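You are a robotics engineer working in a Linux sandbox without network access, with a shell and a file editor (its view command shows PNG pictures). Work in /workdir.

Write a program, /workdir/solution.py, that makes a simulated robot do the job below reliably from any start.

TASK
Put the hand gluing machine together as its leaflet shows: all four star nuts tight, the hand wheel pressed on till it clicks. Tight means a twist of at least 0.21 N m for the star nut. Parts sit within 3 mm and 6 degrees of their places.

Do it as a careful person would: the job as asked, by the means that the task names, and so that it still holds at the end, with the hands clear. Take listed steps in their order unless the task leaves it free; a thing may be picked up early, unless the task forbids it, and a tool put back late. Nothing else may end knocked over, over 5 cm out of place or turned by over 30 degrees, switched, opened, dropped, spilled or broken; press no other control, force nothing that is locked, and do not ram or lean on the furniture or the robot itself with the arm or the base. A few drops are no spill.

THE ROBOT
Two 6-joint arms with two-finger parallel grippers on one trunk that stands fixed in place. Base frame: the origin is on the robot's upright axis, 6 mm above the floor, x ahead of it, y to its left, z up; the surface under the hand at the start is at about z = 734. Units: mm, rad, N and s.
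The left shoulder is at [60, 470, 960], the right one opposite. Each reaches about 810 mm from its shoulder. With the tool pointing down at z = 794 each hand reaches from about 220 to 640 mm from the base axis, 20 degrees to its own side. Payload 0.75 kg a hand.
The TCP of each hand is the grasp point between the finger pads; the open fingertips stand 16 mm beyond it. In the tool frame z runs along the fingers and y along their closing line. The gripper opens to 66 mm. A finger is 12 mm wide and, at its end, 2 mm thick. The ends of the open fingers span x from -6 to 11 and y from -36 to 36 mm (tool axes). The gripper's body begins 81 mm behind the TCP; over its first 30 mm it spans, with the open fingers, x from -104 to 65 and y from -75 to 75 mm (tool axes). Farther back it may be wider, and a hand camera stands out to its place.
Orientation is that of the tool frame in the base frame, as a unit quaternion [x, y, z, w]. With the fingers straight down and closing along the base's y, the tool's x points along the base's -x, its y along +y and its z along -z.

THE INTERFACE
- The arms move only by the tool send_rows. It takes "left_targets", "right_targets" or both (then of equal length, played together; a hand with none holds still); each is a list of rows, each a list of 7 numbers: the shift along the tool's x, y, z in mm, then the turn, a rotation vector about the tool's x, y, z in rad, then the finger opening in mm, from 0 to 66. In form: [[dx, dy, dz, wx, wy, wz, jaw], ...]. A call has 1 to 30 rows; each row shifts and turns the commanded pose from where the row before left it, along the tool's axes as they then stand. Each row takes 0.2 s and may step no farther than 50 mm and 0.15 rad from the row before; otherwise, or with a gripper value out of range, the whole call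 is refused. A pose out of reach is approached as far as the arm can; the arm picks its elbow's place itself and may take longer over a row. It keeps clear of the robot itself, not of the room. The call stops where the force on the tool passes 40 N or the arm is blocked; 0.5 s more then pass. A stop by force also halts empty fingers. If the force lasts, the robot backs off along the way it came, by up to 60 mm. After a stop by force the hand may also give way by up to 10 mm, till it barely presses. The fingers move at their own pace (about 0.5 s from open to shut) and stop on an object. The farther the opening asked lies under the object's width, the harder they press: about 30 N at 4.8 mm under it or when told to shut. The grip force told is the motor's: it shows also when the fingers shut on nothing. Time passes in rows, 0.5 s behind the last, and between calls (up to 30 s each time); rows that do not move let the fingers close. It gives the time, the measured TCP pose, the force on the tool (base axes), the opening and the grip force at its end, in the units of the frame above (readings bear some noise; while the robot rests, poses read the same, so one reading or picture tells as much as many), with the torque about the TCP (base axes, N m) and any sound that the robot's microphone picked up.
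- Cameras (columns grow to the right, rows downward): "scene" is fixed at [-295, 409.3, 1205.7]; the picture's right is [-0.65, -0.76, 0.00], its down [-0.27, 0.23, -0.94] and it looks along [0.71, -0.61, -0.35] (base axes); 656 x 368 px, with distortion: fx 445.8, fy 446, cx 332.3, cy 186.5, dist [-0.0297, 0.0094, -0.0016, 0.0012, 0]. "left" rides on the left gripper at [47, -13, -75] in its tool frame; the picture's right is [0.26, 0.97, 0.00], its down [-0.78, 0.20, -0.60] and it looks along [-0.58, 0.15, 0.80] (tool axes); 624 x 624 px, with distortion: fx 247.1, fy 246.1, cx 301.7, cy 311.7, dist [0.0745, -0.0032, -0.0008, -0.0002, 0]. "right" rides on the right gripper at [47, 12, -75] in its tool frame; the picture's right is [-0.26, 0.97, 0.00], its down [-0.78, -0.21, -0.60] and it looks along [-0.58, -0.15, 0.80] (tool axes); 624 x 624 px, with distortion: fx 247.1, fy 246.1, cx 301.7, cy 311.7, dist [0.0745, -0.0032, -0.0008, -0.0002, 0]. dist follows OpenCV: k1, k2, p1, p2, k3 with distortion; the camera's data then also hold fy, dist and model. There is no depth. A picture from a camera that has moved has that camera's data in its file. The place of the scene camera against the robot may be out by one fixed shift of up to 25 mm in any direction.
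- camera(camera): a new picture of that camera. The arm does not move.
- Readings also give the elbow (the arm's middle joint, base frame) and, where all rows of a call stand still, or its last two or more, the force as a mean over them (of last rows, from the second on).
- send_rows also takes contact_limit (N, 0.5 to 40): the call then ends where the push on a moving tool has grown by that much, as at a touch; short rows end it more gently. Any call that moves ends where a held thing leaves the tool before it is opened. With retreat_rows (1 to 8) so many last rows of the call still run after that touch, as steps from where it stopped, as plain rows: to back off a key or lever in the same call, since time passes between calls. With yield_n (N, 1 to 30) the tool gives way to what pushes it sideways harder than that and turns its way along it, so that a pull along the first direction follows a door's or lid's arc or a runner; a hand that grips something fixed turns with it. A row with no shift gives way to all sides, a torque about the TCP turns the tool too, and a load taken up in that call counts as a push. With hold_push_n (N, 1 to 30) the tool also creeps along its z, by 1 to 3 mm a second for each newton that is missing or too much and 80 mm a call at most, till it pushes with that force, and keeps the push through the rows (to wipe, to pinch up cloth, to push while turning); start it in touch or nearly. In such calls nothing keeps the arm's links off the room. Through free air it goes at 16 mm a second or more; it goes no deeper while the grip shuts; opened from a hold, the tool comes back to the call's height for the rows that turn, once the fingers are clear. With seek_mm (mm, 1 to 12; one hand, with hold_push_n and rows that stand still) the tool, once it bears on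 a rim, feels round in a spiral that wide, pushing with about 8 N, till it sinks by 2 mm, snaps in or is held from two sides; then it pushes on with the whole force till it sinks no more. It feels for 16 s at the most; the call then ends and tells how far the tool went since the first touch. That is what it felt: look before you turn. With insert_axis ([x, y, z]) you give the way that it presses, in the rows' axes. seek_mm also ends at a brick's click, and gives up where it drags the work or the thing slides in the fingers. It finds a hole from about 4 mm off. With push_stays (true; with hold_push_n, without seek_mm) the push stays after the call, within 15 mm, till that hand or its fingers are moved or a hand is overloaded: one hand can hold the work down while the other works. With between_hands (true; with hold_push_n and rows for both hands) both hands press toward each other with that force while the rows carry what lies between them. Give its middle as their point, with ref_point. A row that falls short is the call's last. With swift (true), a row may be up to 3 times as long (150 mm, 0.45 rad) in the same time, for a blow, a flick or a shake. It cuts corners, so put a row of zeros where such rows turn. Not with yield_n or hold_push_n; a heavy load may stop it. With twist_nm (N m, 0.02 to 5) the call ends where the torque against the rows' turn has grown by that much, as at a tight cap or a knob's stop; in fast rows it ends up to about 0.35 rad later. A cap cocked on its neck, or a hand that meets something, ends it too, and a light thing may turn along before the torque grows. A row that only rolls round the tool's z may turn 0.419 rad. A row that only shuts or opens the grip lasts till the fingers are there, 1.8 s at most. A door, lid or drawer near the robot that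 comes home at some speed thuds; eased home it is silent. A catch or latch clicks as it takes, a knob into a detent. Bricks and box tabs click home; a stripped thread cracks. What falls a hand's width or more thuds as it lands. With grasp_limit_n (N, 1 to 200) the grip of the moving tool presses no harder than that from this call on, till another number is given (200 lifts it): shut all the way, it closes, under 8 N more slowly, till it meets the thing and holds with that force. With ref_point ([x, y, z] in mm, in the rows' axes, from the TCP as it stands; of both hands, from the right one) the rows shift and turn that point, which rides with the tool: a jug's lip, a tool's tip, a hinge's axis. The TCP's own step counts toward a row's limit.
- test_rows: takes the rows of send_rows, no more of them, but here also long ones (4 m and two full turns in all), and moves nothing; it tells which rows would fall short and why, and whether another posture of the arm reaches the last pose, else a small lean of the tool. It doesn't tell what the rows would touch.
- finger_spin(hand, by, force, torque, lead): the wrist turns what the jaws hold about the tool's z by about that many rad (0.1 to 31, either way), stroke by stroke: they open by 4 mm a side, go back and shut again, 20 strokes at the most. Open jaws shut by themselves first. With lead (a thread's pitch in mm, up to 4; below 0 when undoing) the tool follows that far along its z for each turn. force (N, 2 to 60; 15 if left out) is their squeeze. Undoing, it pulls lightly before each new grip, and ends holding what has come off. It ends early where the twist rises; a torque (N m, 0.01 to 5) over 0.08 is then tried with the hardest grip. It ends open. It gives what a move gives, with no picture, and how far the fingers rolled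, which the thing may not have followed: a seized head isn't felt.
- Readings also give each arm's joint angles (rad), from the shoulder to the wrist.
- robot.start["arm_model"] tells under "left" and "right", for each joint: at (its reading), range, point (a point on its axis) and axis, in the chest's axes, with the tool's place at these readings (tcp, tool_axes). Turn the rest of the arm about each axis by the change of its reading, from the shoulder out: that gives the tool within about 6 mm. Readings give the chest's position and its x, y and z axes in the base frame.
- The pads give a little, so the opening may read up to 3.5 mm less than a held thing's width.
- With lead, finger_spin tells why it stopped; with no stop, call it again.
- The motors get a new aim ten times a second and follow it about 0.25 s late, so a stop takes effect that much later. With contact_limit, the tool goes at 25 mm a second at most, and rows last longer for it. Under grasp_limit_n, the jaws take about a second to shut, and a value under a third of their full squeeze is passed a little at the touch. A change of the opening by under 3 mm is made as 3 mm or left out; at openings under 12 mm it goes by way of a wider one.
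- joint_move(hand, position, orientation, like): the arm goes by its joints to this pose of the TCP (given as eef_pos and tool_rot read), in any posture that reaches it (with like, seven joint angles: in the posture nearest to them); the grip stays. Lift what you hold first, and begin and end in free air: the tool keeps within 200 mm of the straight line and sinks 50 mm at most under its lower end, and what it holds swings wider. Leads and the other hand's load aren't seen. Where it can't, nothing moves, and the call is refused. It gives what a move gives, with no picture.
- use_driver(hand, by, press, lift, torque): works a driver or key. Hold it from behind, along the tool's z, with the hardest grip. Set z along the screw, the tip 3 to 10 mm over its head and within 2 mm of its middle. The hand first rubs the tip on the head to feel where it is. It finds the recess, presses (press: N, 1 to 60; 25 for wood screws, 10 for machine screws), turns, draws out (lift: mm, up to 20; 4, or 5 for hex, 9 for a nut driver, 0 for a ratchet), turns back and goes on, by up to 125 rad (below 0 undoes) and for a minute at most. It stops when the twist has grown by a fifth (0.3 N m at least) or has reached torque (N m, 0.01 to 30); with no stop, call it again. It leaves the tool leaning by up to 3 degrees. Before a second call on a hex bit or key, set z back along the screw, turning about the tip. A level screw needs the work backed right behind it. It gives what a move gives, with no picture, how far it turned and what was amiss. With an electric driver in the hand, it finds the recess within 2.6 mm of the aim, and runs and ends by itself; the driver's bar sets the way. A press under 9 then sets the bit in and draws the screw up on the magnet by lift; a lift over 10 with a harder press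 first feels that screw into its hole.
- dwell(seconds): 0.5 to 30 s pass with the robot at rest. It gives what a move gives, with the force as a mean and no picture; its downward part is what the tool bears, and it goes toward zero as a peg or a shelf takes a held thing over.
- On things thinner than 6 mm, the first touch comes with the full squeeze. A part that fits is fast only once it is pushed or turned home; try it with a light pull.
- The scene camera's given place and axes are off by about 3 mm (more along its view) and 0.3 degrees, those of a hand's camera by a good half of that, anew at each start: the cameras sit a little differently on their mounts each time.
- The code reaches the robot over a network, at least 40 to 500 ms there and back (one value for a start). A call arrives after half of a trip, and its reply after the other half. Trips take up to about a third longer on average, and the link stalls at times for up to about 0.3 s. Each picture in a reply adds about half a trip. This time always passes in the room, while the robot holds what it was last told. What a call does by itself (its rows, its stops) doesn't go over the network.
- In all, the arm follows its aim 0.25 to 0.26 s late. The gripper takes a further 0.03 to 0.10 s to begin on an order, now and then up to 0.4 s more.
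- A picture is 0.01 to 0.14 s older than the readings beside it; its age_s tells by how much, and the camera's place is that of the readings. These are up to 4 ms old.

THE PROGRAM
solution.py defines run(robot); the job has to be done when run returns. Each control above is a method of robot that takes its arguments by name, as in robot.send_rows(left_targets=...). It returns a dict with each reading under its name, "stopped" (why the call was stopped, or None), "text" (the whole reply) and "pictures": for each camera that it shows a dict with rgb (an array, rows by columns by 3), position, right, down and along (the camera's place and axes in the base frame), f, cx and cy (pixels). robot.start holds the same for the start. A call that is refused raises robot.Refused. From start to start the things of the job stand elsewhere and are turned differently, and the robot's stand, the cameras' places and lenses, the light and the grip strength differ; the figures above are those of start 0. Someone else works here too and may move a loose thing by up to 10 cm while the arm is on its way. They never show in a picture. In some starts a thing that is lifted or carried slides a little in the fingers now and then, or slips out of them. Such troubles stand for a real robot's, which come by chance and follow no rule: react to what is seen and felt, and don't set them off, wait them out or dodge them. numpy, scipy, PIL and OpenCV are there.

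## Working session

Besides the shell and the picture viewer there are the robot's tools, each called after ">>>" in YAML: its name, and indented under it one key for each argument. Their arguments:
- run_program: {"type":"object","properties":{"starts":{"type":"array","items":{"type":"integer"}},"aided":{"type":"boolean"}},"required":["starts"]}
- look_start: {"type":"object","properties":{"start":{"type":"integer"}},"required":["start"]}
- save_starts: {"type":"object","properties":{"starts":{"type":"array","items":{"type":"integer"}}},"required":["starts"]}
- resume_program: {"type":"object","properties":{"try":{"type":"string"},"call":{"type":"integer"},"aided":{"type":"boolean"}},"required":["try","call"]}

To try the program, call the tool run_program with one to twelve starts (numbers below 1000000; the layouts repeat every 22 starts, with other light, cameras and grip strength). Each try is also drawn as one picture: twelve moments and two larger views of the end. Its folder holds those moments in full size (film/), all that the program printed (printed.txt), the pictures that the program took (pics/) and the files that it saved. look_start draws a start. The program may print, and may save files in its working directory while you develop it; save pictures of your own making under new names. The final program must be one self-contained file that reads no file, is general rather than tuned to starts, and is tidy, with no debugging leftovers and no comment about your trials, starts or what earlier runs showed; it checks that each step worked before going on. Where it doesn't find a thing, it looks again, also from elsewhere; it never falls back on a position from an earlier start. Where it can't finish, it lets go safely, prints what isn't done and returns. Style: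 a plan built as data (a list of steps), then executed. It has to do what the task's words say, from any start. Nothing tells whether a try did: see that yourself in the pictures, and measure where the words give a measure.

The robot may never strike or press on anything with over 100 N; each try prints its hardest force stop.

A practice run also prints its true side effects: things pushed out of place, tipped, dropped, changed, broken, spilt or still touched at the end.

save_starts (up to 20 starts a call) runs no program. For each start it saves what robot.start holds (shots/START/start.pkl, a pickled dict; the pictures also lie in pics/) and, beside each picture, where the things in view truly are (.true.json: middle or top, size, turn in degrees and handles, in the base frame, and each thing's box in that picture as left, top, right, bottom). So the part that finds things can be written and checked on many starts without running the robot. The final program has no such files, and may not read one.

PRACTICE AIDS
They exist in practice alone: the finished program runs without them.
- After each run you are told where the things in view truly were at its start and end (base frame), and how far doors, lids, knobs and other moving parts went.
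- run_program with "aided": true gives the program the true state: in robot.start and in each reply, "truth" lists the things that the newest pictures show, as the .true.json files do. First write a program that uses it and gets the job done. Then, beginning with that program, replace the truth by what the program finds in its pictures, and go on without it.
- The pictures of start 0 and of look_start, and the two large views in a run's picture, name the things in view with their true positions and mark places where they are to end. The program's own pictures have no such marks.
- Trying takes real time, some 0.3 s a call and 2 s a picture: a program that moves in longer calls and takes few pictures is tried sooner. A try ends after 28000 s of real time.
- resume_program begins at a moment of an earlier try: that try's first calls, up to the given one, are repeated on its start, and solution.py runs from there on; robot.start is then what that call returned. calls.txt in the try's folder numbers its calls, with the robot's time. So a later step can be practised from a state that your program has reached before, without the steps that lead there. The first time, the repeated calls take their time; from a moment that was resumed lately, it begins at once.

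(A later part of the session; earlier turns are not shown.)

>>> run_program:
  starts: [300,301,302,303,304,305,306,307,308,309]

```text
start 300: the program ran to its end; ended at 2336 s after 1166 calls; force stops 1, the hardest at 40 N; side effects: none; picture: runs/036_start300/film.png
truly, at the start (base frame, mm): small glue trough middle [332.0, -181.0, 749.0], turned -103.0 degrees; steel glue roller middle [492.0, -361.0, 758.0], turned 79.0 degrees; rubber top roller middle [465.0, -429.0, 758.0], turned 79.0 degrees; bearing block middle [500.0, -65.0, 751.0], turned -103.0 degrees; bearing block middle [619.0, -76.0, 751.0], turned -86.0 degrees; pressure pad middle [481.0, -6.0, 744.0], turned -18.0 degrees; rubber spring middle [550.0, -200.0, 739.0], turned 98.0 degrees; bridge bar middle [599.0, 73.0, 736.0], turned -72.0 degrees; bearing block middle [416.0, -1.0, 751.0], turned -113.0 degrees; bearing block middle [546.0, 12.0, 751.0], turned -86.0 degrees; pressure pad middle [440.0, -62.0, 744.0], turned -108.0 degrees; rubber spring middle [585.0, -163.0, 739.0], turned 153.0 degrees; bridge bar middle [449.0, 205.0, 736.0], turned -108.0 degrees; feed plate middle [350.0, 101.0, 752.0], turned 17.0 degrees; stripper comb middle [376.0, -530.0, 752.0], turned -12.0 degrees; star nut middle [356.0, -62.0, 740.0], turned 53.0 degrees
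truly, at the end (base frame, mm): small glue trough middle [457.0, -202.0, 761.0], turned -100.0 degrees; steel glue roller middle [456.0, -212.0, 790.0], turned -10.0 degrees; rubber top roller middle [457.0, -203.0, 830.0], turned 170.0 degrees; bearing block middle [443.0, -284.0, 818.0], turned 80.0 degrees; bearing block middle [471.0, -118.0, 818.0], turned -100.0 degrees; pressure pad middle [472.0, -118.0, 851.0], turned -100.0 degrees; rubber spring middle [443.0, -283.0, 864.0], turned -79.0 degrees; bridge bar middle [444.0, -283.0, 878.0], turned -100.0 degrees; bearing block middle [472.0, -118.0, 777.0], turned -100.0 degrees; bearing block middle [443.0, -284.0, 777.0], turned -100.0 degrees; pressure pad middle [444.0, -283.0, 851.0], turned -100.0 degrees; rubber spring middle [472.0, -118.0, 864.0], turned 60.0 degrees; bridge bar middle [472.0, -118.0, 878.0], turned 81.0 degrees; feed plate middle [410.0, -192.0, 813.0], turned -100.0 degrees; stripper comb middle [506.0, -209.0, 813.0], turned 80.0 degrees; star nut middle [443.0, -113.0, 892.0], turned -74.0 degrees
trough between its locators: the trough does not sit right
star nut tight on the front left stud: the right arm was stopped: stopped in row 1 (right hand): the force on the tool passed its limit at 40 N (the readings are from after the stop); the commanded pose is now the measured one
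feed plate on the front pins: the feed plate has slid too far in the fingers
hand wheel clicked onto the shaft: the fingers did not get round the hand wheel
hand wheel clicked onto the shaft: the fingers did not get round the hand wheel
The machine is put together.

start 301: the program ran to its end; ended at 2828 s after 1528 calls; force stops 0; side effects: none; picture: runs/036_start301/film.png
truly, at the start (base frame, mm): small glue trough middle [319.0, -130.0, 759.0], turned -87.0 degrees; steel glue roller middle [501.0, -346.0, 768.0], turned 85.0 degrees; rubber top roller middle [481.0, -416.0, 768.0], turned 85.0 degrees; bearing block middle [445.0, -40.0, 761.0], turned -94.0 degrees; bearing block middle [557.0, -23.0, 761.0], turned -100.0 degrees; pressure pad middle [596.0, -185.0, 755.0], turned -143.0 degrees; rubber spring middle [376.0, -42.0, 749.0], turned 22.0 degrees; bridge bar middle [491.0, 73.0, 746.0], turned -108.0 degrees; bearing block middle [475.0, 13.0, 761.0], turned -73.0 degrees; bearing block middle [594.0, 26.0, 761.0], turned -80.0 degrees; pressure pad middle [542.0, -131.0, 755.0], turned 178.0 degrees; rubber spring middle [302.0, -290.0, 749.0], turned 49.0 degrees; bridge bar middle [533.0, 148.0, 746.0], turned 61.0 degrees; feed plate middle [332.0, 109.0, 762.0], turned -3.0 degrees; stripper comb middle [444.0, -532.0, 762.0], turned -5.0 degrees; star nut middle [238.0, -117.0, 750.0], turned -93.0 degrees
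truly, at the end (base frame, mm): small glue trough middle [432.0, -199.0, 771.0], turned -89.0 degrees; steel glue roller middle [433.0, -209.0, 800.0], turned 1.0 degrees; rubber top roller middle [432.0, -199.0, 841.0], turned -179.0 degrees; bearing block middle [434.0, -281.0, 787.0], turned 91.0 degrees; bearing block middle [431.0, -113.0, 828.0], turned -89.0 degrees; pressure pad middle [431.0, -113.0, 862.0], turned -89.0 degrees; rubber spring middle [434.0, -281.0, 874.0], turned -149.0 degrees; bridge bar middle [433.0, -282.0, 888.0], turned 91.0 degrees; bearing block middle [432.0, -113.0, 787.0], turned -89.0 degrees; bearing block middle [433.0, -282.0, 828.0], turned 91.0 degrees; pressure pad middle [434.0, -281.0, 862.0], turned 91.0 degrees; rubber spring middle [432.0, -114.0, 874.0], turned 58.0 degrees; bridge bar middle [432.0, -114.0, 888.0], turned -89.0 degrees; feed plate middle [384.0, -198.0, 823.0], turned -89.0 degrees; stripper comb middle [480.0, -197.0, 823.0], turned 91.0 degrees; star nut middle [462.0, -281.0, 902.0], turned -4.0 degrees
bearing block low in the right slot: the bearing block is not where it was
trough between its locators: the right arm was stopped: stopped in row 6 (right hand): the held thing left the tool; the commanded pose is now the measured one
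trough between its locators: the trough was not found
trough between its locators: it found no way there; nothing moved
bearing block high in the right slot: the left arm was stopped: stopped in row 8 (left hand): the held thing left the tool; the commanded pose is now the measured one
bridge bar on the right studs: the bridge bar is not where it was
star nut tight on the front left stud: the star nut is not where it was
star nut tight on the front left stud: the star nut is not where it was
The machine is put together.

start 302: the program ran to its end; ended at 2036 s after 1065 calls; force stops 0; side effects: none; picture: runs/036_start302/film.png
truly, at the start (base frame, mm): small glue trough middle [628.0, -169.0, 765.0], turned -71.0 degrees; steel glue roller middle [588.0, -387.0, 774.0], turned 89.0 degrees; rubber top roller middle [574.0, -459.0, 774.0], turned 89.0 degrees; bearing block middle [405.0, -35.0, 767.0], turned -99.0 degrees; bearing block middle [553.0, -48.0, 767.0], turned -56.0 degrees; pressure pad middle [373.0, -240.0, 760.0], turned -16.0 degrees; rubber spring middle [421.0, -100.0, 755.0], turned 46.0 degrees; bridge bar middle [608.0, 117.0, 752.0], turned 131.0 degrees; bearing block middle [482.0, 42.0, 767.0], turned -47.0 degrees; bearing block middle [608.0, 8.0, 767.0], turned -51.0 degrees; pressure pad middle [284.0, -140.0, 760.0], turned -30.0 degrees; rubber spring middle [541.0, 86.0, 755.0], turned -104.0 degrees; bridge bar middle [324.0, 135.0, 752.0], turned -68.0 degrees; feed plate middle [351.0, 66.0, 768.0], turned 12.0 degrees; stripper comb middle [617.0, -552.0, 768.0], turned 16.0 degrees; star nut middle [295.0, -214.0, 756.0], turned -68.0 degrees
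truly, at the end (base frame, mm): small glue trough middle [481.0, -231.0, 777.0], turned -83.0 degrees; steel glue roller middle [483.0, -242.0, 806.0], turned 7.0 degrees; rubber top roller middle [482.0, -231.0, 847.0], turned -172.0 degrees; bearing block middle [471.0, -147.0, 793.0], turned 97.0 degrees; bearing block middle [492.0, -314.0, 793.0], turned -83.0 degrees; pressure pad middle [493.0, -314.0, 868.0], turned 97.0 degrees; rubber spring middle [470.0, -148.0, 880.0], turned 119.0 degrees; bridge bar middle [494.0, -314.0, 894.0], turned -83.0 degrees; bearing block middle [471.0, -147.0, 834.0], turned -83.0 degrees; bearing block middle [493.0, -314.0, 834.0], turned -83.0 degrees; pressure pad middle [471.0, -148.0, 868.0], turned -83.0 degrees; rubber spring middle [494.0, -314.0, 880.0], turned 43.0 degrees; bridge bar middle [471.0, -147.0, 894.0], turned -83.0 degrees; feed plate middle [434.0, -238.0, 829.0], turned -82.0 degrees; stripper comb middle [530.0, -224.0, 829.0], turned 98.0 degrees; star nut middle [500.0, -144.0, 908.0], turned 158.0 degrees
bridge bar on the right studs: the bridge bar is not where it was
The machine is put together.

start 303: the program ran to its end; ended at 1757 s after 974 calls; force stops 0; side effects: none; picture: runs/036_start303/film.png
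truly, at the start (base frame, mm): small glue trough middle [261.0, -222.0, 765.0], turned -124.0 degrees; steel glue roller middle [500.0, -427.0, 774.0], turned 75.0 degrees; rubber top roller middle [470.0, -493.0, 774.0], turned 75.0 degrees; bearing block middle [394.0, -35.0, 767.0], turned -128.0 degrees; bearing block middle [443.0, -99.0, 767.0], turned -79.0 degrees; pressure pad middle [434.0, 116.0, 760.0], turned -9.0 degrees; rubber spring middle [262.0, -347.0, 755.0], turned 39.0 degrees; bridge bar middle [587.0, 69.0, 752.0], turned 163.0 degrees; bearing block middle [574.0, -95.0, 767.0], turned -91.0 degrees; bearing block middle [497.0, 21.0, 767.0], turned -75.0 degrees; pressure pad middle [246.0, -84.0, 760.0], turned -9.0 degrees; rubber spring middle [302.0, -50.0, 755.0], turned -99.0 degrees; bridge bar middle [556.0, -196.0, 752.0], turned 84.0 degrees; feed plate middle [299.0, 79.0, 768.0], turned -21.0 degrees; stripper comb middle [441.0, -589.0, 768.0], turned -24.0 degrees; star nut middle [327.0, -117.0, 756.0], turned -139.0 degrees
truly, at the end (base frame, mm): small glue trough middle [404.0, -241.0, 777.0], turned 80.0 degrees; steel glue roller middle [402.0, -252.0, 806.0], turned -10.0 degrees; rubber top roller middle [405.0, -241.0, 846.0], turned 170.0 degrees; bearing block middle [419.0, -158.0, 793.0], turned 80.0 degrees; bearing block middle [390.0, -324.0, 834.0], turned 80.0 degrees; pressure pad middle [390.0, -324.0, 867.0], turned -100.0 degrees; rubber spring middle [420.0, -159.0, 880.0], turned 30.0 degrees; bridge bar middle [391.0, -324.0, 894.0], turned 80.0 degrees; bearing block middle [390.0, -324.0, 793.0], turned -100.0 degrees; bearing block middle [420.0, -159.0, 834.0], turned -100.0 degrees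; pressure pad middle [420.0, -158.0, 867.0], turned -100.0 degrees; rubber spring middle [390.0, -324.0, 880.0], turned 153.0 degrees; bridge bar middle [420.0, -158.0, 894.0], turned 80.0 degrees; feed plate middle [357.0, -233.0, 829.0], turned -100.0 degrees; stripper comb middle [453.0, -250.0, 829.0], turned 80.0 degrees; star nut middle [419.0, -329.0, 908.0], turned 141.0 degrees
The machine is put together.

start 304: the program ran to its end; ended at 881 s after 524 calls; force stops 0; side effects: none; picture: runs/036_start304/film.png
truly, at the start (base frame, mm): small glue trough middle [306.0, -152.0, 755.0], turned -84.0 degrees; steel glue roller middle [623.0, -329.0, 764.0], turned 110.0 degrees; rubber top roller middle [636.0, -401.0, 764.0], turned 110.0 degrees; bearing block middle [491.0, -14.0, 757.0], turned -81.0 degrees; bearing block middle [557.0, -3.0, 757.0], turned -78.0 degrees; pressure pad middle [413.0, 9.0, 751.0], turned -64.0 degrees; rubber spring middle [570.0, -82.0, 745.0], turned 54.0 degrees; bridge bar middle [499.0, 100.0, 742.0], turned -52.0 degrees; bearing block middle [490.0, 36.0, 757.0], turned -74.0 degrees; bearing block middle [565.0, 53.0, 757.0], turned -77.0 degrees; pressure pad middle [589.0, -180.0, 751.0], turned 151.0 degrees; rubber spring middle [292.0, 56.0, 745.0], turned -35.0 degrees; bridge bar middle [476.0, 181.0, 742.0], turned -69.0 degrees; feed plate middle [287.0, 115.0, 758.0], turned 10.0 degrees; stripper comb middle [555.0, -516.0, 758.0], turned 22.0 degrees; star nut middle [436.0, -50.0, 746.0], turned 18.0 degrees
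truly, at the end (base frame, mm): small glue trough middle [488.0, -189.0, 767.0], turned 99.0 degrees; steel glue roller middle [491.0, -199.0, 796.0], turned 9.0 degrees; rubber top roller middle [489.0, -188.0, 837.0], turned 9.0 degrees; bearing block middle [476.0, -105.0, 783.0], turned -81.0 degrees; bearing block middle [502.0, -271.0, 824.0], turned -81.0 degrees; pressure pad middle [476.0, -105.0, 858.0], turned -81.0 degrees; rubber spring middle [570.0, -82.0, 745.0], turned 54.0 degrees; bridge bar middle [499.0, 100.0, 742.0], turned -52.0 degrees; bearing block middle [476.0, -104.0, 824.0], turned 99.0 degrees; pressure pad middle [502.0, -271.0, 858.0], turned 99.0 degrees; rubber spring middle [475.0, -106.0, 870.0], turned -137.0 degrees; bridge bar middle [476.0, 181.0, 742.0], turned -69.0 degrees; feed plate middle [287.0, 115.0, 758.0], turned 10.0 degrees; stripper comb middle [555.0, -516.0, 758.0], turned 22.0 degrees; star nut middle [436.0, -50.0, 746.0], turned 18.0 degrees; star nut middle [344.0, -5.0, 746.0], turned -66.0 degrees
rubber spring on the right pad: no way was found to move the part
rubber spring on the right pad: no way was found to move the part
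rubber spring on the right pad: no way was found to move the part
rubber spring on the right pad: no way was found to move the part
rubber spring on the right pad: no way was found to move the part
rubber spring on the right pad: no way was found to move the part
rubber spring on the right pad: no way was found to move the part
rubber spring on the right pad: no way was found to move the part
rubber spring on the right pad: no way was found to move the part
rubber spring on the right pad: no way was found to move the part
Stopping: too many tries
Not done: rubber spring on the right pad
Not done: bridge bar on the left studs
Not done: bridge bar on the right studs
Not done: star nut tight on the rear left stud
Not done: star nut tight on the front left stud
Not done: star nut tight on the rear right stud
Not done: star nut tight on the front right stud
Not done: stripper comb on the rear pins
Not done: feed plate on the front pins
Not done: hand wheel clicked onto the shaft

start 305: the program ran to its end; ended at 2295 s after 1090 calls; force stops 1, the hardest at 40 N; side effects: none; picture: runs/036_start305/film.png
truly, at the start (base frame, mm): small glue trough middle [272.0, -209.0, 759.0], turned -69.0 degrees; steel glue roller middle [470.0, -319.0, 768.0], turned 101.0 degrees; rubber top roller middle [471.0, -392.0, 768.0], turned 101.0 degrees; bearing block middle [312.0, -25.0, 761.0], turned -92.0 degrees; bearing block middle [565.0, -44.0, 761.0], turned -104.0 degrees; pressure pad middle [299.0, -76.0, 755.0], turned -45.0 degrees; rubber spring middle [531.0, -190.0, 749.0], turned 0.0 degrees; bridge bar middle [498.0, 75.0, 746.0], turned -101.0 degrees; bearing block middle [509.0, -35.0, 761.0], turned -108.0 degrees; bearing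 block middle [440.0, 5.0, 761.0], turned -103.0 degrees; pressure pad middle [379.0, -36.0, 755.0], turned -62.0 degrees; rubber spring middle [565.0, -155.0, 749.0], turned 27.0 degrees; bridge bar middle [515.0, 188.0, 746.0], turned 94.0 degrees; feed plate middle [332.0, 151.0, 762.0], turned -27.0 degrees; stripper comb middle [512.0, -493.0, 762.0], turned 14.0 degrees; star nut middle [306.0, 41.0, 750.0], turned 22.0 degrees
truly, at the end (base frame, mm): small glue trough middle [411.0, -178.0, 771.0], turned -90.0 degrees; steel glue roller middle [411.0, -188.0, 800.0], turned 180.0 degrees; rubber top roller middle [411.0, -178.0, 841.0], turned -180.0 degrees; bearing block middle [410.0, -92.0, 787.0], turned 90.0 degrees; bearing block middle [411.0, -261.0, 828.0], turned -90.0 degrees; pressure pad middle [410.0, -92.0, 862.0], turned -90.0 degrees; rubber spring middle [410.0, -92.0, 874.0], turned -57.0 degrees; bridge bar middle [412.0, -260.0, 888.0], turned -90.0 degrees; bearing block middle [410.0, -92.0, 828.0], turned -90.0 degrees; bearing block middle [411.0, -261.0, 787.0], turned 90.0 degrees; pressure pad middle [411.0, -260.0, 862.0], turned 90.0 degrees; rubber spring middle [411.0, -260.0, 874.0], turned 145.0 degrees; bridge bar middle [411.0, -92.0, 888.0], turned -90.0 degrees; feed plate middle [363.0, -176.0, 823.0], turned -90.0 degrees; stripper comb middle [459.0, -177.0, 823.0], turned 90.0 degrees; star nut middle [382.0, -93.0, 902.0], turned -12.0 degrees
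bearing block high in the left slot: the right arm was stopped: stopped in row 6 (right hand): the force on the tool passed its limit at 40 N (the readings are from after the stop); the commanded pose is now the measured one
The machine is put together.

start 306: the program ran to its end; ended at 1920 s after 1010 calls; force stops 0; side effects: none; picture: runs/036_start306/film.png
truly, at the start (base frame, mm): small glue trough middle [293.0, -307.0, 765.0], turned -68.0 degrees; steel glue roller middle [520.0, -395.0, 774.0], turned 85.0 degrees; rubber top roller middle [501.0, -466.0, 774.0], turned 85.0 degrees; bearing block middle [450.0, -65.0, 767.0], turned -74.0 degrees; bearing block middle [610.0, -157.0, 767.0], turned -75.0 degrees; pressure pad middle [614.0, -62.0, 760.0], turned -51.0 degrees; rubber spring middle [509.0, -104.0, 755.0], turned -120.0 degrees; bridge bar middle [299.0, -172.0, 752.0], turned -1.0 degrees; bearing block middle [405.0, 9.0, 767.0], turned -73.0 degrees; bearing block middle [538.0, 4.0, 767.0], turned -55.0 degrees; pressure pad middle [546.0, -164.0, 760.0], turned 3.0 degrees; rubber spring middle [503.0, -48.0, 755.0], turned -155.0 degrees; bridge bar middle [625.0, 127.0, 752.0], turned 48.0 degrees; feed plate middle [379.0, 99.0, 768.0], turned -27.0 degrees; stripper comb middle [516.0, -565.0, 768.0], turned 3.0 degrees; star nut middle [346.0, -74.0, 756.0], turned -112.0 degrees
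truly, at the end (base frame, mm): small glue trough middle [433.0, -246.0, 777.0], turned -87.0 degrees; steel glue roller middle [433.0, -257.0, 806.0], turned 4.0 degrees; rubber top roller middle [433.0, -246.0, 846.0], turned -176.0 degrees; bearing block middle [438.0, -329.0, 833.0], turned -86.0 degrees; bearing block middle [438.0, -330.0, 793.0], turned -86.0 degrees; pressure pad middle [427.0, -162.0, 867.0], turned -87.0 degrees; rubber spring middle [438.0, -328.0, 880.0], turned -47.0 degrees; bridge bar middle [428.0, -161.0, 894.0], turned -86.0 degrees; bearing block middle [427.0, -161.0, 793.0], turned 94.0 degrees; bearing block middle [427.0, -161.0, 833.0], turned -86.0 degrees; pressure pad middle [438.0, -329.0, 867.0], turned -86.0 degrees; rubber spring middle [426.0, -162.0, 880.0], turned 4.0 degrees; bridge bar middle [439.0, -329.0, 894.0], turned -87.0 degrees; feed plate middle [384.0, -248.0, 829.0], turned -87.0 degrees; stripper comb middle [481.0, -242.0, 829.0], turned 93.0 degrees; star nut middle [456.0, -160.0, 908.0], turned 102.0 degrees
bearing block low in the right slot: the right arm was stopped: stopped in row 6 (right hand): the held thing left the tool; the commanded pose is now the measured one
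The machine is put together.

start 307: the program ran to its end; ended at 2888 s after 1640 calls; force stops 1, the hardest at 43 N; side effects: none; picture: runs/036_start307/film.png
truly, at the start (base frame, mm): small glue trough middle [325.0, -150.0, 749.0], turned -73.0 degrees; steel glue roller middle [523.0, -246.0, 758.0], turned 113.0 degrees; rubber top roller middle [540.0, -318.0, 758.0], turned 113.0 degrees; bearing block middle [438.0, 33.0, 751.0], turned -103.0 degrees; bearing block middle [584.0, 38.0, 751.0], turned -64.0 degrees; pressure pad middle [595.0, -15.0, 745.0], turned 84.0 degrees; rubber spring middle [649.0, -56.0, 739.0], turned 180.0 degrees; bridge bar middle [636.0, 86.0, 736.0], turned -177.0 degrees; bearing block middle [408.0, 104.0, 751.0], turned -99.0 degrees; bearing block middle [526.0, 18.0, 751.0], turned -91.0 degrees; pressure pad middle [288.0, 118.0, 745.0], turned 94.0 degrees; rubber spring middle [498.0, 224.0, 739.0], turned -17.0 degrees; bridge bar middle [540.0, 149.0, 736.0], turned 47.0 degrees; feed plate middle [347.0, 190.0, 752.0], turned 10.0 degrees; stripper comb middle [604.0, -438.0, 752.0], turned 2.0 degrees; star nut middle [316.0, 62.0, 740.0], turned -69.0 degrees
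truly, at the end (base frame, mm): small glue trough middle [471.0, -115.0, 761.0], turned -81.0 degrees; steel glue roller middle [472.0, -127.0, 790.0], turned -172.0 degrees; rubber top roller middle [471.0, -116.0, 831.0], turned -172.0 degrees; bearing block middle [483.0, -199.0, 777.0], turned -82.0 degrees; bearing block middle [459.0, -33.0, 818.0], turned 98.0 degrees; pressure pad middle [482.0, -199.0, 852.0], turned -82.0 degrees; rubber spring middle [460.0, -33.0, 864.0], turned 43.0 degrees; bridge bar middle [482.0, -199.0, 878.0], turned 98.0 degrees; bearing block middle [459.0, -33.0, 777.0], turned -82.0 degrees; bearing block middle [483.0, -200.0, 818.0], turned 98.0 degrees; pressure pad middle [459.0, -33.0, 852.0], turned 98.0 degrees; rubber spring middle [483.0, -199.0, 864.0], turned 87.0 degrees; bridge bar middle [458.0, -32.0, 878.0], turned -82.0 degrees; feed plate middle [422.0, -124.0, 813.0], turned -81.0 degrees; stripper comb middle [518.0, -109.0, 813.0], turned 98.0 degrees; star nut middle [430.0, -37.0, 892.0], turned -54.0 degrees
steel roller in the lower blocks: the fingers did not get round the steel roller
pressure pad in the right slot: the left arm was stopped: stopped in row 4 (left hand): the held thing left the tool; the commanded pose is now the measured one
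bridge bar on the right studs: the bridge bar is not where it was
feed plate on the front pins: the right arm was stopped: stopped in row 7 (right hand): the arm was blocked; the commanded pose is now the measured one
feed plate on the front pins: the right arm was stopped: stopped in row 6 (right hand): the force on the tool passed its limit at 43 N (the readings are from after the stop); the commanded pose is now the measured one
The machine is put together.

start 308: the program ran to its end; ended at 2078 s after 1112 calls; force stops 0; side effects: none; picture: runs/036_start308/film.png
truly, at the start (base frame, mm): small glue trough middle [299.0, -208.0, 762.0], turned -89.0 degrees; steel glue roller middle [517.0, -413.0, 771.0], turned 100.0 degrees; rubber top roller middle [516.0, -486.0, 771.0], turned 100.0 degrees; bearing block middle [440.0, -61.0, 765.0], turned -94.0 degrees; bearing block middle [618.0, -158.0, 765.0], turned -90.0 degrees; pressure pad middle [380.0, -91.0, 758.0], turned -22.0 degrees; rubber spring middle [502.0, 116.0, 753.0], turned 130.0 degrees; bridge bar middle [611.0, 53.0, 749.0], turned 112.0 degrees; bearing block middle [560.0, -95.0, 765.0], turned -104.0 degrees; bearing block middle [505.0, -118.0, 765.0], turned -93.0 degrees; pressure pad middle [435.0, -134.0, 758.0], turned -114.0 degrees; rubber spring middle [355.0, 3.0, 753.0], turned 25.0 degrees; bridge bar middle [382.0, 138.0, 749.0], turned 73.0 degrees; feed plate middle [431.0, 54.0, 765.0], turned -5.0 degrees; stripper comb middle [445.0, -596.0, 765.0], turned -29.0 degrees; star nut middle [376.0, -153.0, 753.0], turned 52.0 degrees
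truly, at the end (base frame, mm): small glue trough middle [470.0, -268.0, 774.0], turned -94.0 degrees; steel glue roller middle [470.0, -278.0, 803.0], turned 175.0 degrees; rubber top roller middle [471.0, -266.0, 844.0], turned 175.0 degrees; bearing block middle [478.0, -183.0, 791.0], turned 86.0 degrees; bearing block middle [464.0, -351.0, 791.0], turned -95.0 degrees; pressure pad middle [478.0, -183.0, 865.0], turned -94.0 degrees; bridge bar middle [465.0, -351.0, 891.0], turned -94.0 degrees; bearing block middle [477.0, -184.0, 831.0], turned 86.0 degrees; bearing block middle [464.0, -351.0, 831.0], turned 85.0 degrees; pressure pad middle [464.0, -351.0, 865.0], turned -94.0 degrees; rubber spring middle [478.0, -183.0, 878.0], turned 116.0 degrees; bridge bar middle [478.0, -183.0, 891.0], turned -94.0 degrees; feed plate middle [422.0, -263.0, 826.0], turned -94.0 degrees; stripper comb middle [519.0, -271.0, 826.0], turned 86.0 degrees; star nut middle [435.0, -349.0, 905.0], turned 140.0 degrees; star nut middle [493.0, -353.0, 905.0], turned -166.0 degrees
trough between its locators: the trough has slid too far in the fingers
trough between its locators: the right arm was stopped: stopped in row 15 (right hand): the arm was blocked (hand on something outside); the commanded pose is now the measured one
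bearing block high in the left slot: the bearing block is not where it was
bridge bar on the right studs: the bridge bar is not where it was
The machine is put together.

start 309: the program ran to its end; ended at 3049 s after 1653 calls; force stops 0; side effects: none; picture: runs/036_start309/film.png
truly, at the start (base frame, mm): small glue trough middle [312.0, -134.0, 750.0], turned -75.0 degrees; steel glue roller middle [588.0, -252.0, 759.0], turned 88.0 degrees; rubber top roller middle [573.0, -324.0, 759.0], turned 88.0 degrees; bearing block middle [491.0, 36.0, 753.0], turned -118.0 degrees; bearing block middle [572.0, 76.0, 753.0], turned -62.0 degrees; pressure pad middle [455.0, 213.0, 746.0], turned -154.0 degrees; rubber spring middle [553.0, -7.0, 741.0], turned 51.0 degrees; bridge bar middle [463.0, 100.0, 737.0], turned -91.0 degrees; bearing block middle [353.0, 111.0, 753.0], turned -110.0 degrees; bearing block middle [561.0, 131.0, 753.0], turned -70.0 degrees; pressure pad middle [531.0, 186.0, 746.0], turned -25.0 degrees; rubber spring middle [257.0, -11.0, 741.0], turned 6.0 degrees; bridge bar middle [359.0, 265.0, 737.0], turned 110.0 degrees; feed plate middle [329.0, 183.0, 753.0], turned 13.0 degrees; stripper comb middle [526.0, -452.0, 753.0], turned 8.0 degrees; star nut middle [380.0, 59.0, 741.0], turned 78.0 degrees
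truly, at the end (base frame, mm): small glue trough middle [476.0, -113.0, 762.0], turned -80.0 degrees; steel glue roller middle [479.0, -123.0, 792.0], turned 10.0 degrees; rubber top roller middle [477.0, -113.0, 832.0], turned -170.0 degrees; bearing block middle [491.0, -195.0, 779.0], turned 100.0 degrees; bearing block middle [491.0, -195.0, 819.0], turned 100.0 degrees; pressure pad middle [462.0, -30.0, 853.0], turned 100.0 degrees; rubber spring middle [490.0, -195.0, 866.0], turned 103.0 degrees; bridge bar middle [462.0, -29.0, 879.0], turned 100.0 degrees; bearing block middle [462.0, -30.0, 819.0], turned -81.0 degrees; pressure pad middle [490.0, -195.0, 853.0], turned -80.0 degrees; rubber spring middle [461.0, -30.0, 866.0], turned -98.0 degrees; bridge bar middle [491.0, -195.0, 879.0], turned 99.0 degrees; feed plate middle [428.0, -121.0, 814.0], turned -81.0 degrees; stripper comb middle [524.0, -104.0, 814.0], turned 100.0 degrees; star nut middle [462.0, -200.0, 893.0], turned -56.0 degrees; star nut middle [433.0, -35.0, 893.0], turned -159.0 degrees
hand wheel clicked onto the shaft: the hand wheel is not in its seat
The machine is put together.
```

View /workdir/runs/036_start304/film.png

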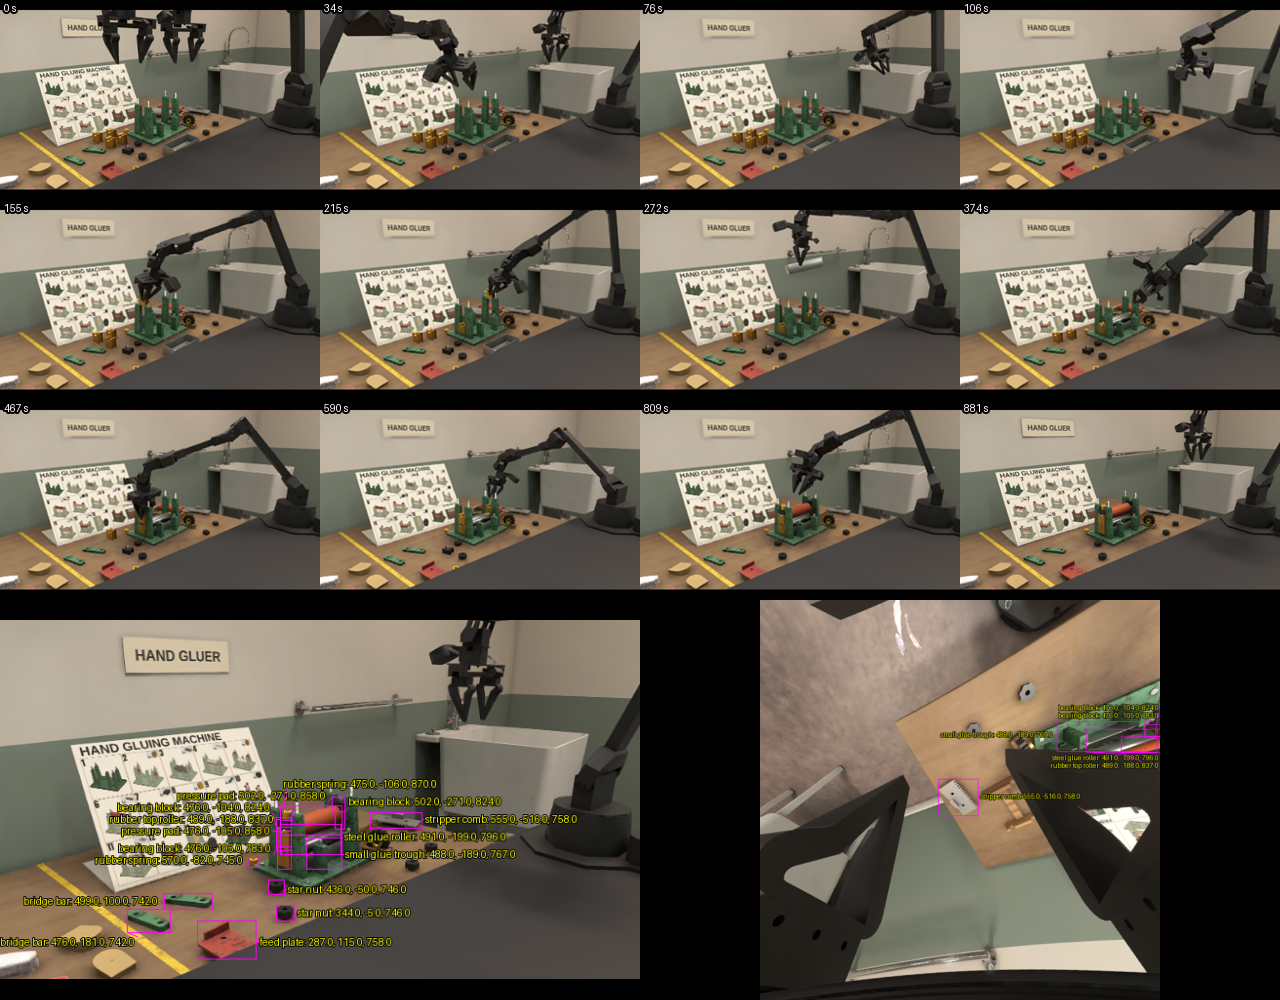

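```bash
cd /workdir; ls runs/036_start304 runs/036_start304/film; ls runs/036_start304/pics | wc -l; head -c 600 runs/036_start304/calls.txt; cat dev/t16.py; cat dev/an.py; cat dev/devrun.py; df -h /workdir | tail -1
```

```text
runs/036_start304:
calls.txt
film
film.png
pics
printed.txt
solution.py

runs/036_start304/film:
00_0s.png
01_34s.png
02_76s.png
03_106s.png
04_155s.png
05_215s.png
06_272s.png
07_374s.png
08_467s.png
09_590s.png
10_809s.png
11_881s.png
216
1 3.2 s send_rows
2 9.9 s send_rows
3 11.4 s send_rows
4 11.6 s camera
5 14.4 s send_rows
6 14.6 s camera
7 16.7 s send_rows
8 16.9 s camera
9 20.1 s send_rows
10 20.3 s camera
11 24.1 s send_rows
12 24.2 s camera
13 27.6 s send_rows
14 27.8 s camera
15 34.4 s send_rows
16 34.6 s camera
17 39.0 s send_rows
18 39.1 s camera
19 41.9 s send_rows
20 42.1 s camera
21 44.5 s send_rows
22 48.4 s send_rows
23 48.6 s camera
24 51.5 s send_rows
25 51.7 s camera
26 55.9 s send_rows
27 56.1 s camera
28 61.1 s send_rows
29 61.2 s camera
30 64.0 s send_rows
31 64.2 s camera
32 67.0 s send_rows
33 67.1 s cam# dry run of the planner on cached benches
from bench import *
from i_job import *
import i_job
for s in eval(sys.argv[1]):
    ch,P,B=bench(s);t0=time.time();out=[];J=Job.__new__(Job);J.workers={c:h for h,c in ch.items()};J.bench=B;J.rng=np.random.default_rng(0);J.failed=[]
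    Q={c:c.inverse(parked(c))[0] for c in ch.values()};tr=0
    for i,st in enumerate(PLAN):
        J.steps=PLAN[i:]
        if not B.loose(st.kind):continue
        nm=lambda k:k.name.split()[-1][:3];o=nm(st.kind)+':'
        for _ in range(8):
            m=J.choose(st);fin=m.step;k=m.thing.kind
            if not np.isfinite(m.cost):o+='X';break
            o+=('('+nm(k)+')')*(k is not st.kind)+'%.0f%s'%(m.cost,J.workers[m.chain][0])+('v%d'%m.drop if m.drop and k not in(BLOCK,PAD,NUT,WHEEL) else '')+'~'*m.grasp.rough;g=m.grasp.tools;w=m.grasp.widths;c=m.chain;t=time.time()
            if m.grasp.rough and len(sys.argv)>2:print('   rough',nm(k),'w',w,'hc %.1f'%m.grasp.handicaps,'line',g[:3,1],'z',g[:3,2],'mid',apply(inv(g),k.shape.middle),'room',B.terrain(m.thing).arm_clearance(c,c.inverse((m.origin@g)[None])[0],hand_points(min(w+11,66))))
            try:
                pts=hand_points(min(w+14,69));q=c.inverse(shifted(m.origin@g,40*Z))[0];route(c,B.terrain(),Q[c],q,pts)
                pts=np.vstack([hand_points(w+3),apply(inv(g),thinned(k.shape.cloud,8))]);q2=c.inverse(c.leaning(shifted(m.target@g,B.frame[:3,:3]@(np.array(st.way)*st.start+st.aside*X) if fin else 35*Z)))[0];route(c,B.terrain(m.thing),q,q2,pts);Q[c]=q2
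            except Trouble:
                o+='!route';f=sys.exc_info()[2].tb_next.tb_frame.f_locals
                if len(sys.argv)>2:print(k.name,f['start'],f['goal'],[[int(x[1]) for x in f['ladder'](f[k])] for k in('start','goal')],[f['margin'](f[k][None]) for k in('start','goal')],folded(c,np.array([f['start'],f['goal']])))
            tr+=time.time()-t;m.thing.pose=m.target
            if fin and st.drive:
                d=min((drives(c,B,m.thing,st) for c in ch.values()),key=COST);o+='/%.0f%s'%(d.cost,J.workers[d.chain][0])+'!'*int(d.cost>4.5)
            if fin:m.thing.fitted=True;break
            o+='>'
        if m.cost>4.5 or '>' in o or '!' in o:out.append(o)
    print(s,'%.0fs(%.0f)'%(time.time()-t0,tr),' '.join(out),flush=True)
from devrun import *
from view import *
def recs(run,start='*'):
    f=open(rundir(run,start)+'/rec.pkl','rb');out={}
    while True:
        try: r=pickle.load(f);out[r[3]]=r[:3]
        except Exception: return out
def job(run,start,n):
    ns=sorted(int(os.path.basename(f)[:-4]) for f in glob.glob(rundir(run,start)+'/snap/*'));m=max([x for x in ns if x<=n] or ns[:1])
    J=load(rundir(run,start)+'/snap/%d.pkl'%m)[0];J.bench.kept=None,None;J.w={w.name:w for w in J.workers.values()};return J
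def nearest(J,w,reply,k=3):
    w.read(reply);B=J.bench;out=[]
    for i,s in enumerate(finger_solids(w.width)+BODY):
        P=surface([s],2.5)
        for j,(sh,pl) in enumerate(B.screens()+B.holders):
            L=apply(inv(pl)@w.tool,P);d=sh.distance(L);out.append((d.min(),i,j,P[d.argmin()],L[d.argmin()]))
    for o in sorted(out,key=lambda o:o[0])[:k]:print('d %.1f hand solid %d obstacle %d'%o[:3],'tool pt',o[3],'obst pt',o[4])
def inframe(run,start,ns,J):
    "pictures whose poses are given in the machine frame's axes"
    P=[]
    for n in ns:
        p=getpic(run,start,n,J);F,sc=fit(FRAME,J.bench.frame,[p],np.array([3,3,3,.005,.005,.005]),screens=J.bench.screens()[1:])
        p.pose=inv(F)@p.pose;p.tool=inv(F)@p.tool;p.eye=p.pose[:3,3];P.append(p)
    return P
"""development wrapper: logging, overlays, snapshots"""
import sys,os,pickle,time,glob,traceback;sys.path[:0]=['/workdir/dev','/workdir/src']
from i_job import *
import i_job,h_work,f_find
from view import draw
cv2.setNumThreads(1)
try:
    import ctypes
    for l in glob.glob(os.path.dirname(np.__file__)+'/../numpy.libs/*openblas*'): ctypes.CDLL(l).scipy_openblas_set_num_threads64_(1)
except Exception as e: print(e)
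np.set_printoptions(suppress=True,precision=1,linewidth=200)
class Count:
    def __init__(s,robot,n=0): s._r=robot;s.start=robot.start;s.Refused=robot.Refused;s.n=n;s.f=open('rec.pkl','wb');s.truth=None
    def __getattr__(s,name):
        if name.startswith('__'): raise AttributeError(name)
        def call(**kw):
            r=getattr(s._r,name)(**kw);s.n+=1;s.truth=r.get('truth') or s.truth
            pickle.dump((name,kw,{k:v for k,v in r.items() if k!='pictures'},s.n),s.f);s.f.flush();return r
        return call
FIX=[*KINDS,*PLAN,FRAME,*[k.shape for k in KINDS]]
def dump(obj,path):
    class P(pickle.Pickler):
        def persistent_id(s,o):
            if isinstance(o,Count):return 'robot'
            if isinstance(o,Terrain):return 'none'
            for i,f in enumerate(FIX):
                if o is f:return i
    P(open(path,'wb')).dump(obj)
def load(path,robot=None):
    class U(pickle.Unpickler):
        def persistent_load(s,i):return robot if i=='robot' else None if i=='none' else FIX[i]
        def find_class(s,m,n):return (robot.Refused if robot else Trouble) if n=='Refused' else super().find_class(m,n)
    o=U(open(path,'rb')).load()
    return o
def rundir(run,start='*'):return glob.glob(f'/workdir/runs/{int(run):03d}_*start{start}')[0]
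class D:robot=None;job=None
def setup(robot,n=0):
    D.robot=robot=Count(robot,n);LOG[0]=True;os.makedirs('dbg',exist_ok=True);os.makedirs('snap',exist_ok=True);os.makedirs('pk',exist_ok=True)
    f=open('log.txt','w');import a_base
    a_base.print=lambda *a,**k:print('%4d'%robot.n,*a,file=f,flush=True)
    def sh(label,p,things,score):
        c=things[-1] if label=='frame' and things[-1][0] is not FRAME else things[0]
        cv2.imwrite('dbg/%04d_%s.jpg'%(robot.n,label),draw(p,things,center=apply(c[1],c[0].middle),half=min(c[0].radius*1.2+(25 if label=='frame' else 8),110),n=420,label='%d %s %.2f'%(robot.n,label,score)))
    SHOW[:]=[sh];old=Arm.picture
    def pic(s):
        p=old(s);p.id=robot.n;pickle.dump((s.name,p.angles,p.opening,p.focal,p.middle,p.dist),open('pk/%d'%p.id,'wb'));return p
    Arm.picture=pic
    return robot
def snap(*extra):
    dump((D.job,extra),'snap/%d.pkl'%D.robot.n);log('SNAP')
def resume(robot,run,start,n):
    robot=setup(robot,n);D.job,extra=load(rundir(run,start)+'/snap/%d.pkl'%n,robot);D.job.bench.kept=None,None
    return D.job,extra
def getpic(run,start,n,job):
    d=rundir(run,start);name,angles,opening,f,m,dist=pickle.load(open(d+'/pk/%d'%n,'rb'))
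    ids=sorted(int(f) for f in os.listdir(d+'/pk'));fs=sorted(glob.glob(d+'/pics/*.png'),key=lambda f:int(os.path.basename(f).split('_')[0]))
    rgb=cv2.imread(fs[ids.index(n)-len(ids)])[...,::-1]
    p=Picture(dict(rgb=rgb,f=f[0],fy=f[1],cx=m[0],cy=m[1],dist=dist),next(w.chain for w in job.workers.values() if w.name==name),angles,opening);p.id=n;return p
/dev/vda        252G   12G   70G  15% /
```

```bash
cd /workdir; cat dev/bench.py; ls runs/036_start304/pics | head -12;  cat runs/036_start304/pics/$(ls runs/036_start304/pics | sed -n 7p); grep -n "class Picture" -A40 src/*.py | head -80
```

```text
from surv import *
from view import *
import f_find,pickle
from f_find import *
cv2.setNumThreads(1)
def bench(s,fresh=False):
    ch,P,T,pts=survey(s);f_find.calibrate=lambda c,p:pts
    B=Bench(list(ch.values()),P)
    if fresh: B.take_stock(P);pickle.dump(([(KINDS.index(t.kind),t.pose) for t in B.things],B.holders,B.ground),open(f'/workdir/dev/cal/b{s}.pkl','wb'))
    else:
        t,B.holders,B.ground=pickle.load(open(f'/workdir/dev/cal/b{s}.pkl','rb'));B.things=[Thing(KINDS[k],p) for k,p in t];B.note_supply()
    return ch,P,B
if __name__=='__main__':
    for s in eval(sys.argv[1]):
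        L=[];f_find.log=lambda *a:L.append(a);t=time.time();ch,P,B=bench(s,True)
        print(s,'%.0fs'%(time.time()-t),[k.name for k in KINDS if B.missing(k)],' '.join(k.name.split()[-1][:3]+':'+','.join(l[3][2:] for l in L if l[1]==k.name) for k in KINDS),'steel yaw %d'%next((heading(t.pose[:3,0])/DEG for t in B.things if t.kind is STEEL),999))
000_left.json
000_left.png
000_right.json
000_right.png
000_scene.json
000_scene.png
005_left.json
005_left.png
007_left.json
007_left.png
010_left.json
010_left.png
{"position": [281.6, 161.6, 1122.4], "right": [-0.4038, -0.9148, 0.0055], "down": [-0.8991, 0.3957, -0.1869], "along": [0.1688, -0.0804, -0.9824], "f": 247.1, "cx": 301.7, "cy": 311.7, "fy": 246.1, "dist": [0.0745, -0.0032, -0.0008, -0.0002, 0], "model": "radial", "age_s": 0.022}src/a_base.py:188:class Picture:
src/a_base.py-189-    """A hand camera's picture, with the posture and the opening at which it was taken."""
src/a_base.py-190-
src/a_base.py-191-    TONES = 20 * np.sqrt(np.arange(256, dtype=np.float32) + 10)
src/a_base.py-192-
src/a_base.py-193-    def __init__(self, data, chain, angles, opening):
src/a_base.py-194-        self.rgb = np.ascontiguousarray(data["rgb"])
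src/a_base.py-195-        self.focal, self.middle = np.array([data["f"], data["fy"]]), np.array([data["cx"], data["cy"]])
src/a_base.py-196-        self.dist = np.array(data["dist"], float)
src/a_base.py-197-        self.chain, self.angles, self.opening = chain, angles, opening
src/a_base.py-198-        self.place()
src/a_base.py-199-
src/a_base.py-200-    def place(self, correction=np.eye(4)):
src/a_base.py-201-        self.tool = correction @ self.chain.forward(self.angles)
src/a_base.py-202-        self.pose = self.tool @ self.chain.camera
src/a_base.py-203-        self.eye = self.pose[:3, 3]
src/a_base.py-204-
src/a_base.py-205-    def project(self, points):
src/a_base.py-206-        """Pixels of points; those far out of view come out at (-99, -99)."""
src/a_base.py-207-        local = (points - self.eye) @ self.pose[:3, :3]
src/a_base.py-208-        depth = np.maximum(local[..., 2], 1e-3)
src/a_base.py-209-        x, y = local[..., 0] / depth, local[..., 1] / depth
src/a_base.py-210-        k1, k2, p1, p2 = self.dist[:4]
src/a_base.py-211-        r = x * x + y * y
src/a_base.py-212-        gain = 1 + r * (k1 + r * k2)
src/a_base.py-213-        pixels = np.stack([x * gain + 2 * p1 * x * y + p2 * (r + 2 * x * x),
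src/a_base.py-214-                           y * gain + 2 * p2 * x * y + p1 * (r + 2 * y * y)], -1) * self.focal + self.middle
src/a_base.py-215-        return np.where((r < 4)[..., None], pixels, -99)
src/a_base.py-216-
src/a_base.py-217-    def inside(self, pixels, border=3):
src/a_base.py-218-        return ((pixels > border) & (pixels < np.array(self.rgb.shape[1::-1]) - 1 - border)).all(-1)
src/a_base.py-219-
src/a_base.py-220-    def gradients(self, pixels):
src/a_base.py-221-        """Colour gradients along columns and rows at an array of pixels, with dark tones stretched."""
src/a_base.py-222-        low = np.clip(pixels[:, [0, -1]].min((0, 1)) - 4, 0, np.array(self.rgb.shape[1::-1]) - 8).astype(int)
src/a_base.py-223-        high = np.maximum(pixels[:, [0, -1]].max((0, 1)) + 6, low + 8).astype(int)
src/a_base.py-224-        tones = cv2.GaussianBlur(cv2.LUT(self.rgb[low[1]:high[1], low[0]:high[0]], self.TONES), (0, 0), 0.6)
src/a_base.py-225-        return [sample(cv2.Scharr(tones, -1, dx, 1 - dx, scale=1 / 32), pixels - low) for dx in (1, 0)]
src/a_base.py-226-
src/a_base.py-227-    def edge_distances(self):
src/a_base.py-228-        """For each of eight directions, how far each pixel lies from the nearest edge that runs that way."""
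```

>>> save_starts:
  starts: [300,301,304,305,307,308,309]

```text
shots/300: start.pkl, pics/000_scene.true.json, pics/000_right.true.json, pics/000_left.true.json
shots/301: start.pkl, pics/000_scene.true.json, pics/000_right.true.json, pics/000_left.true.json
shots/304: start.pkl, pics/000_scene.true.json, pics/000_right.true.json, pics/000_left.true.json
shots/305: start.pkl, pics/000_scene.true.json, pics/000_right.true.json, pics/000_left.true.json
shots/307: start.pkl, pics/000_scene.true.json, pics/000_right.true.json, pics/000_left.true.json
shots/308: start.pkl, pics/000_scene.true.json, pics/000_right.true.json, pics/000_left.true.json
shots/309: start.pkl, pics/000_scene.true.json, pics/000_right.true.json, pics/000_left.true.json
```

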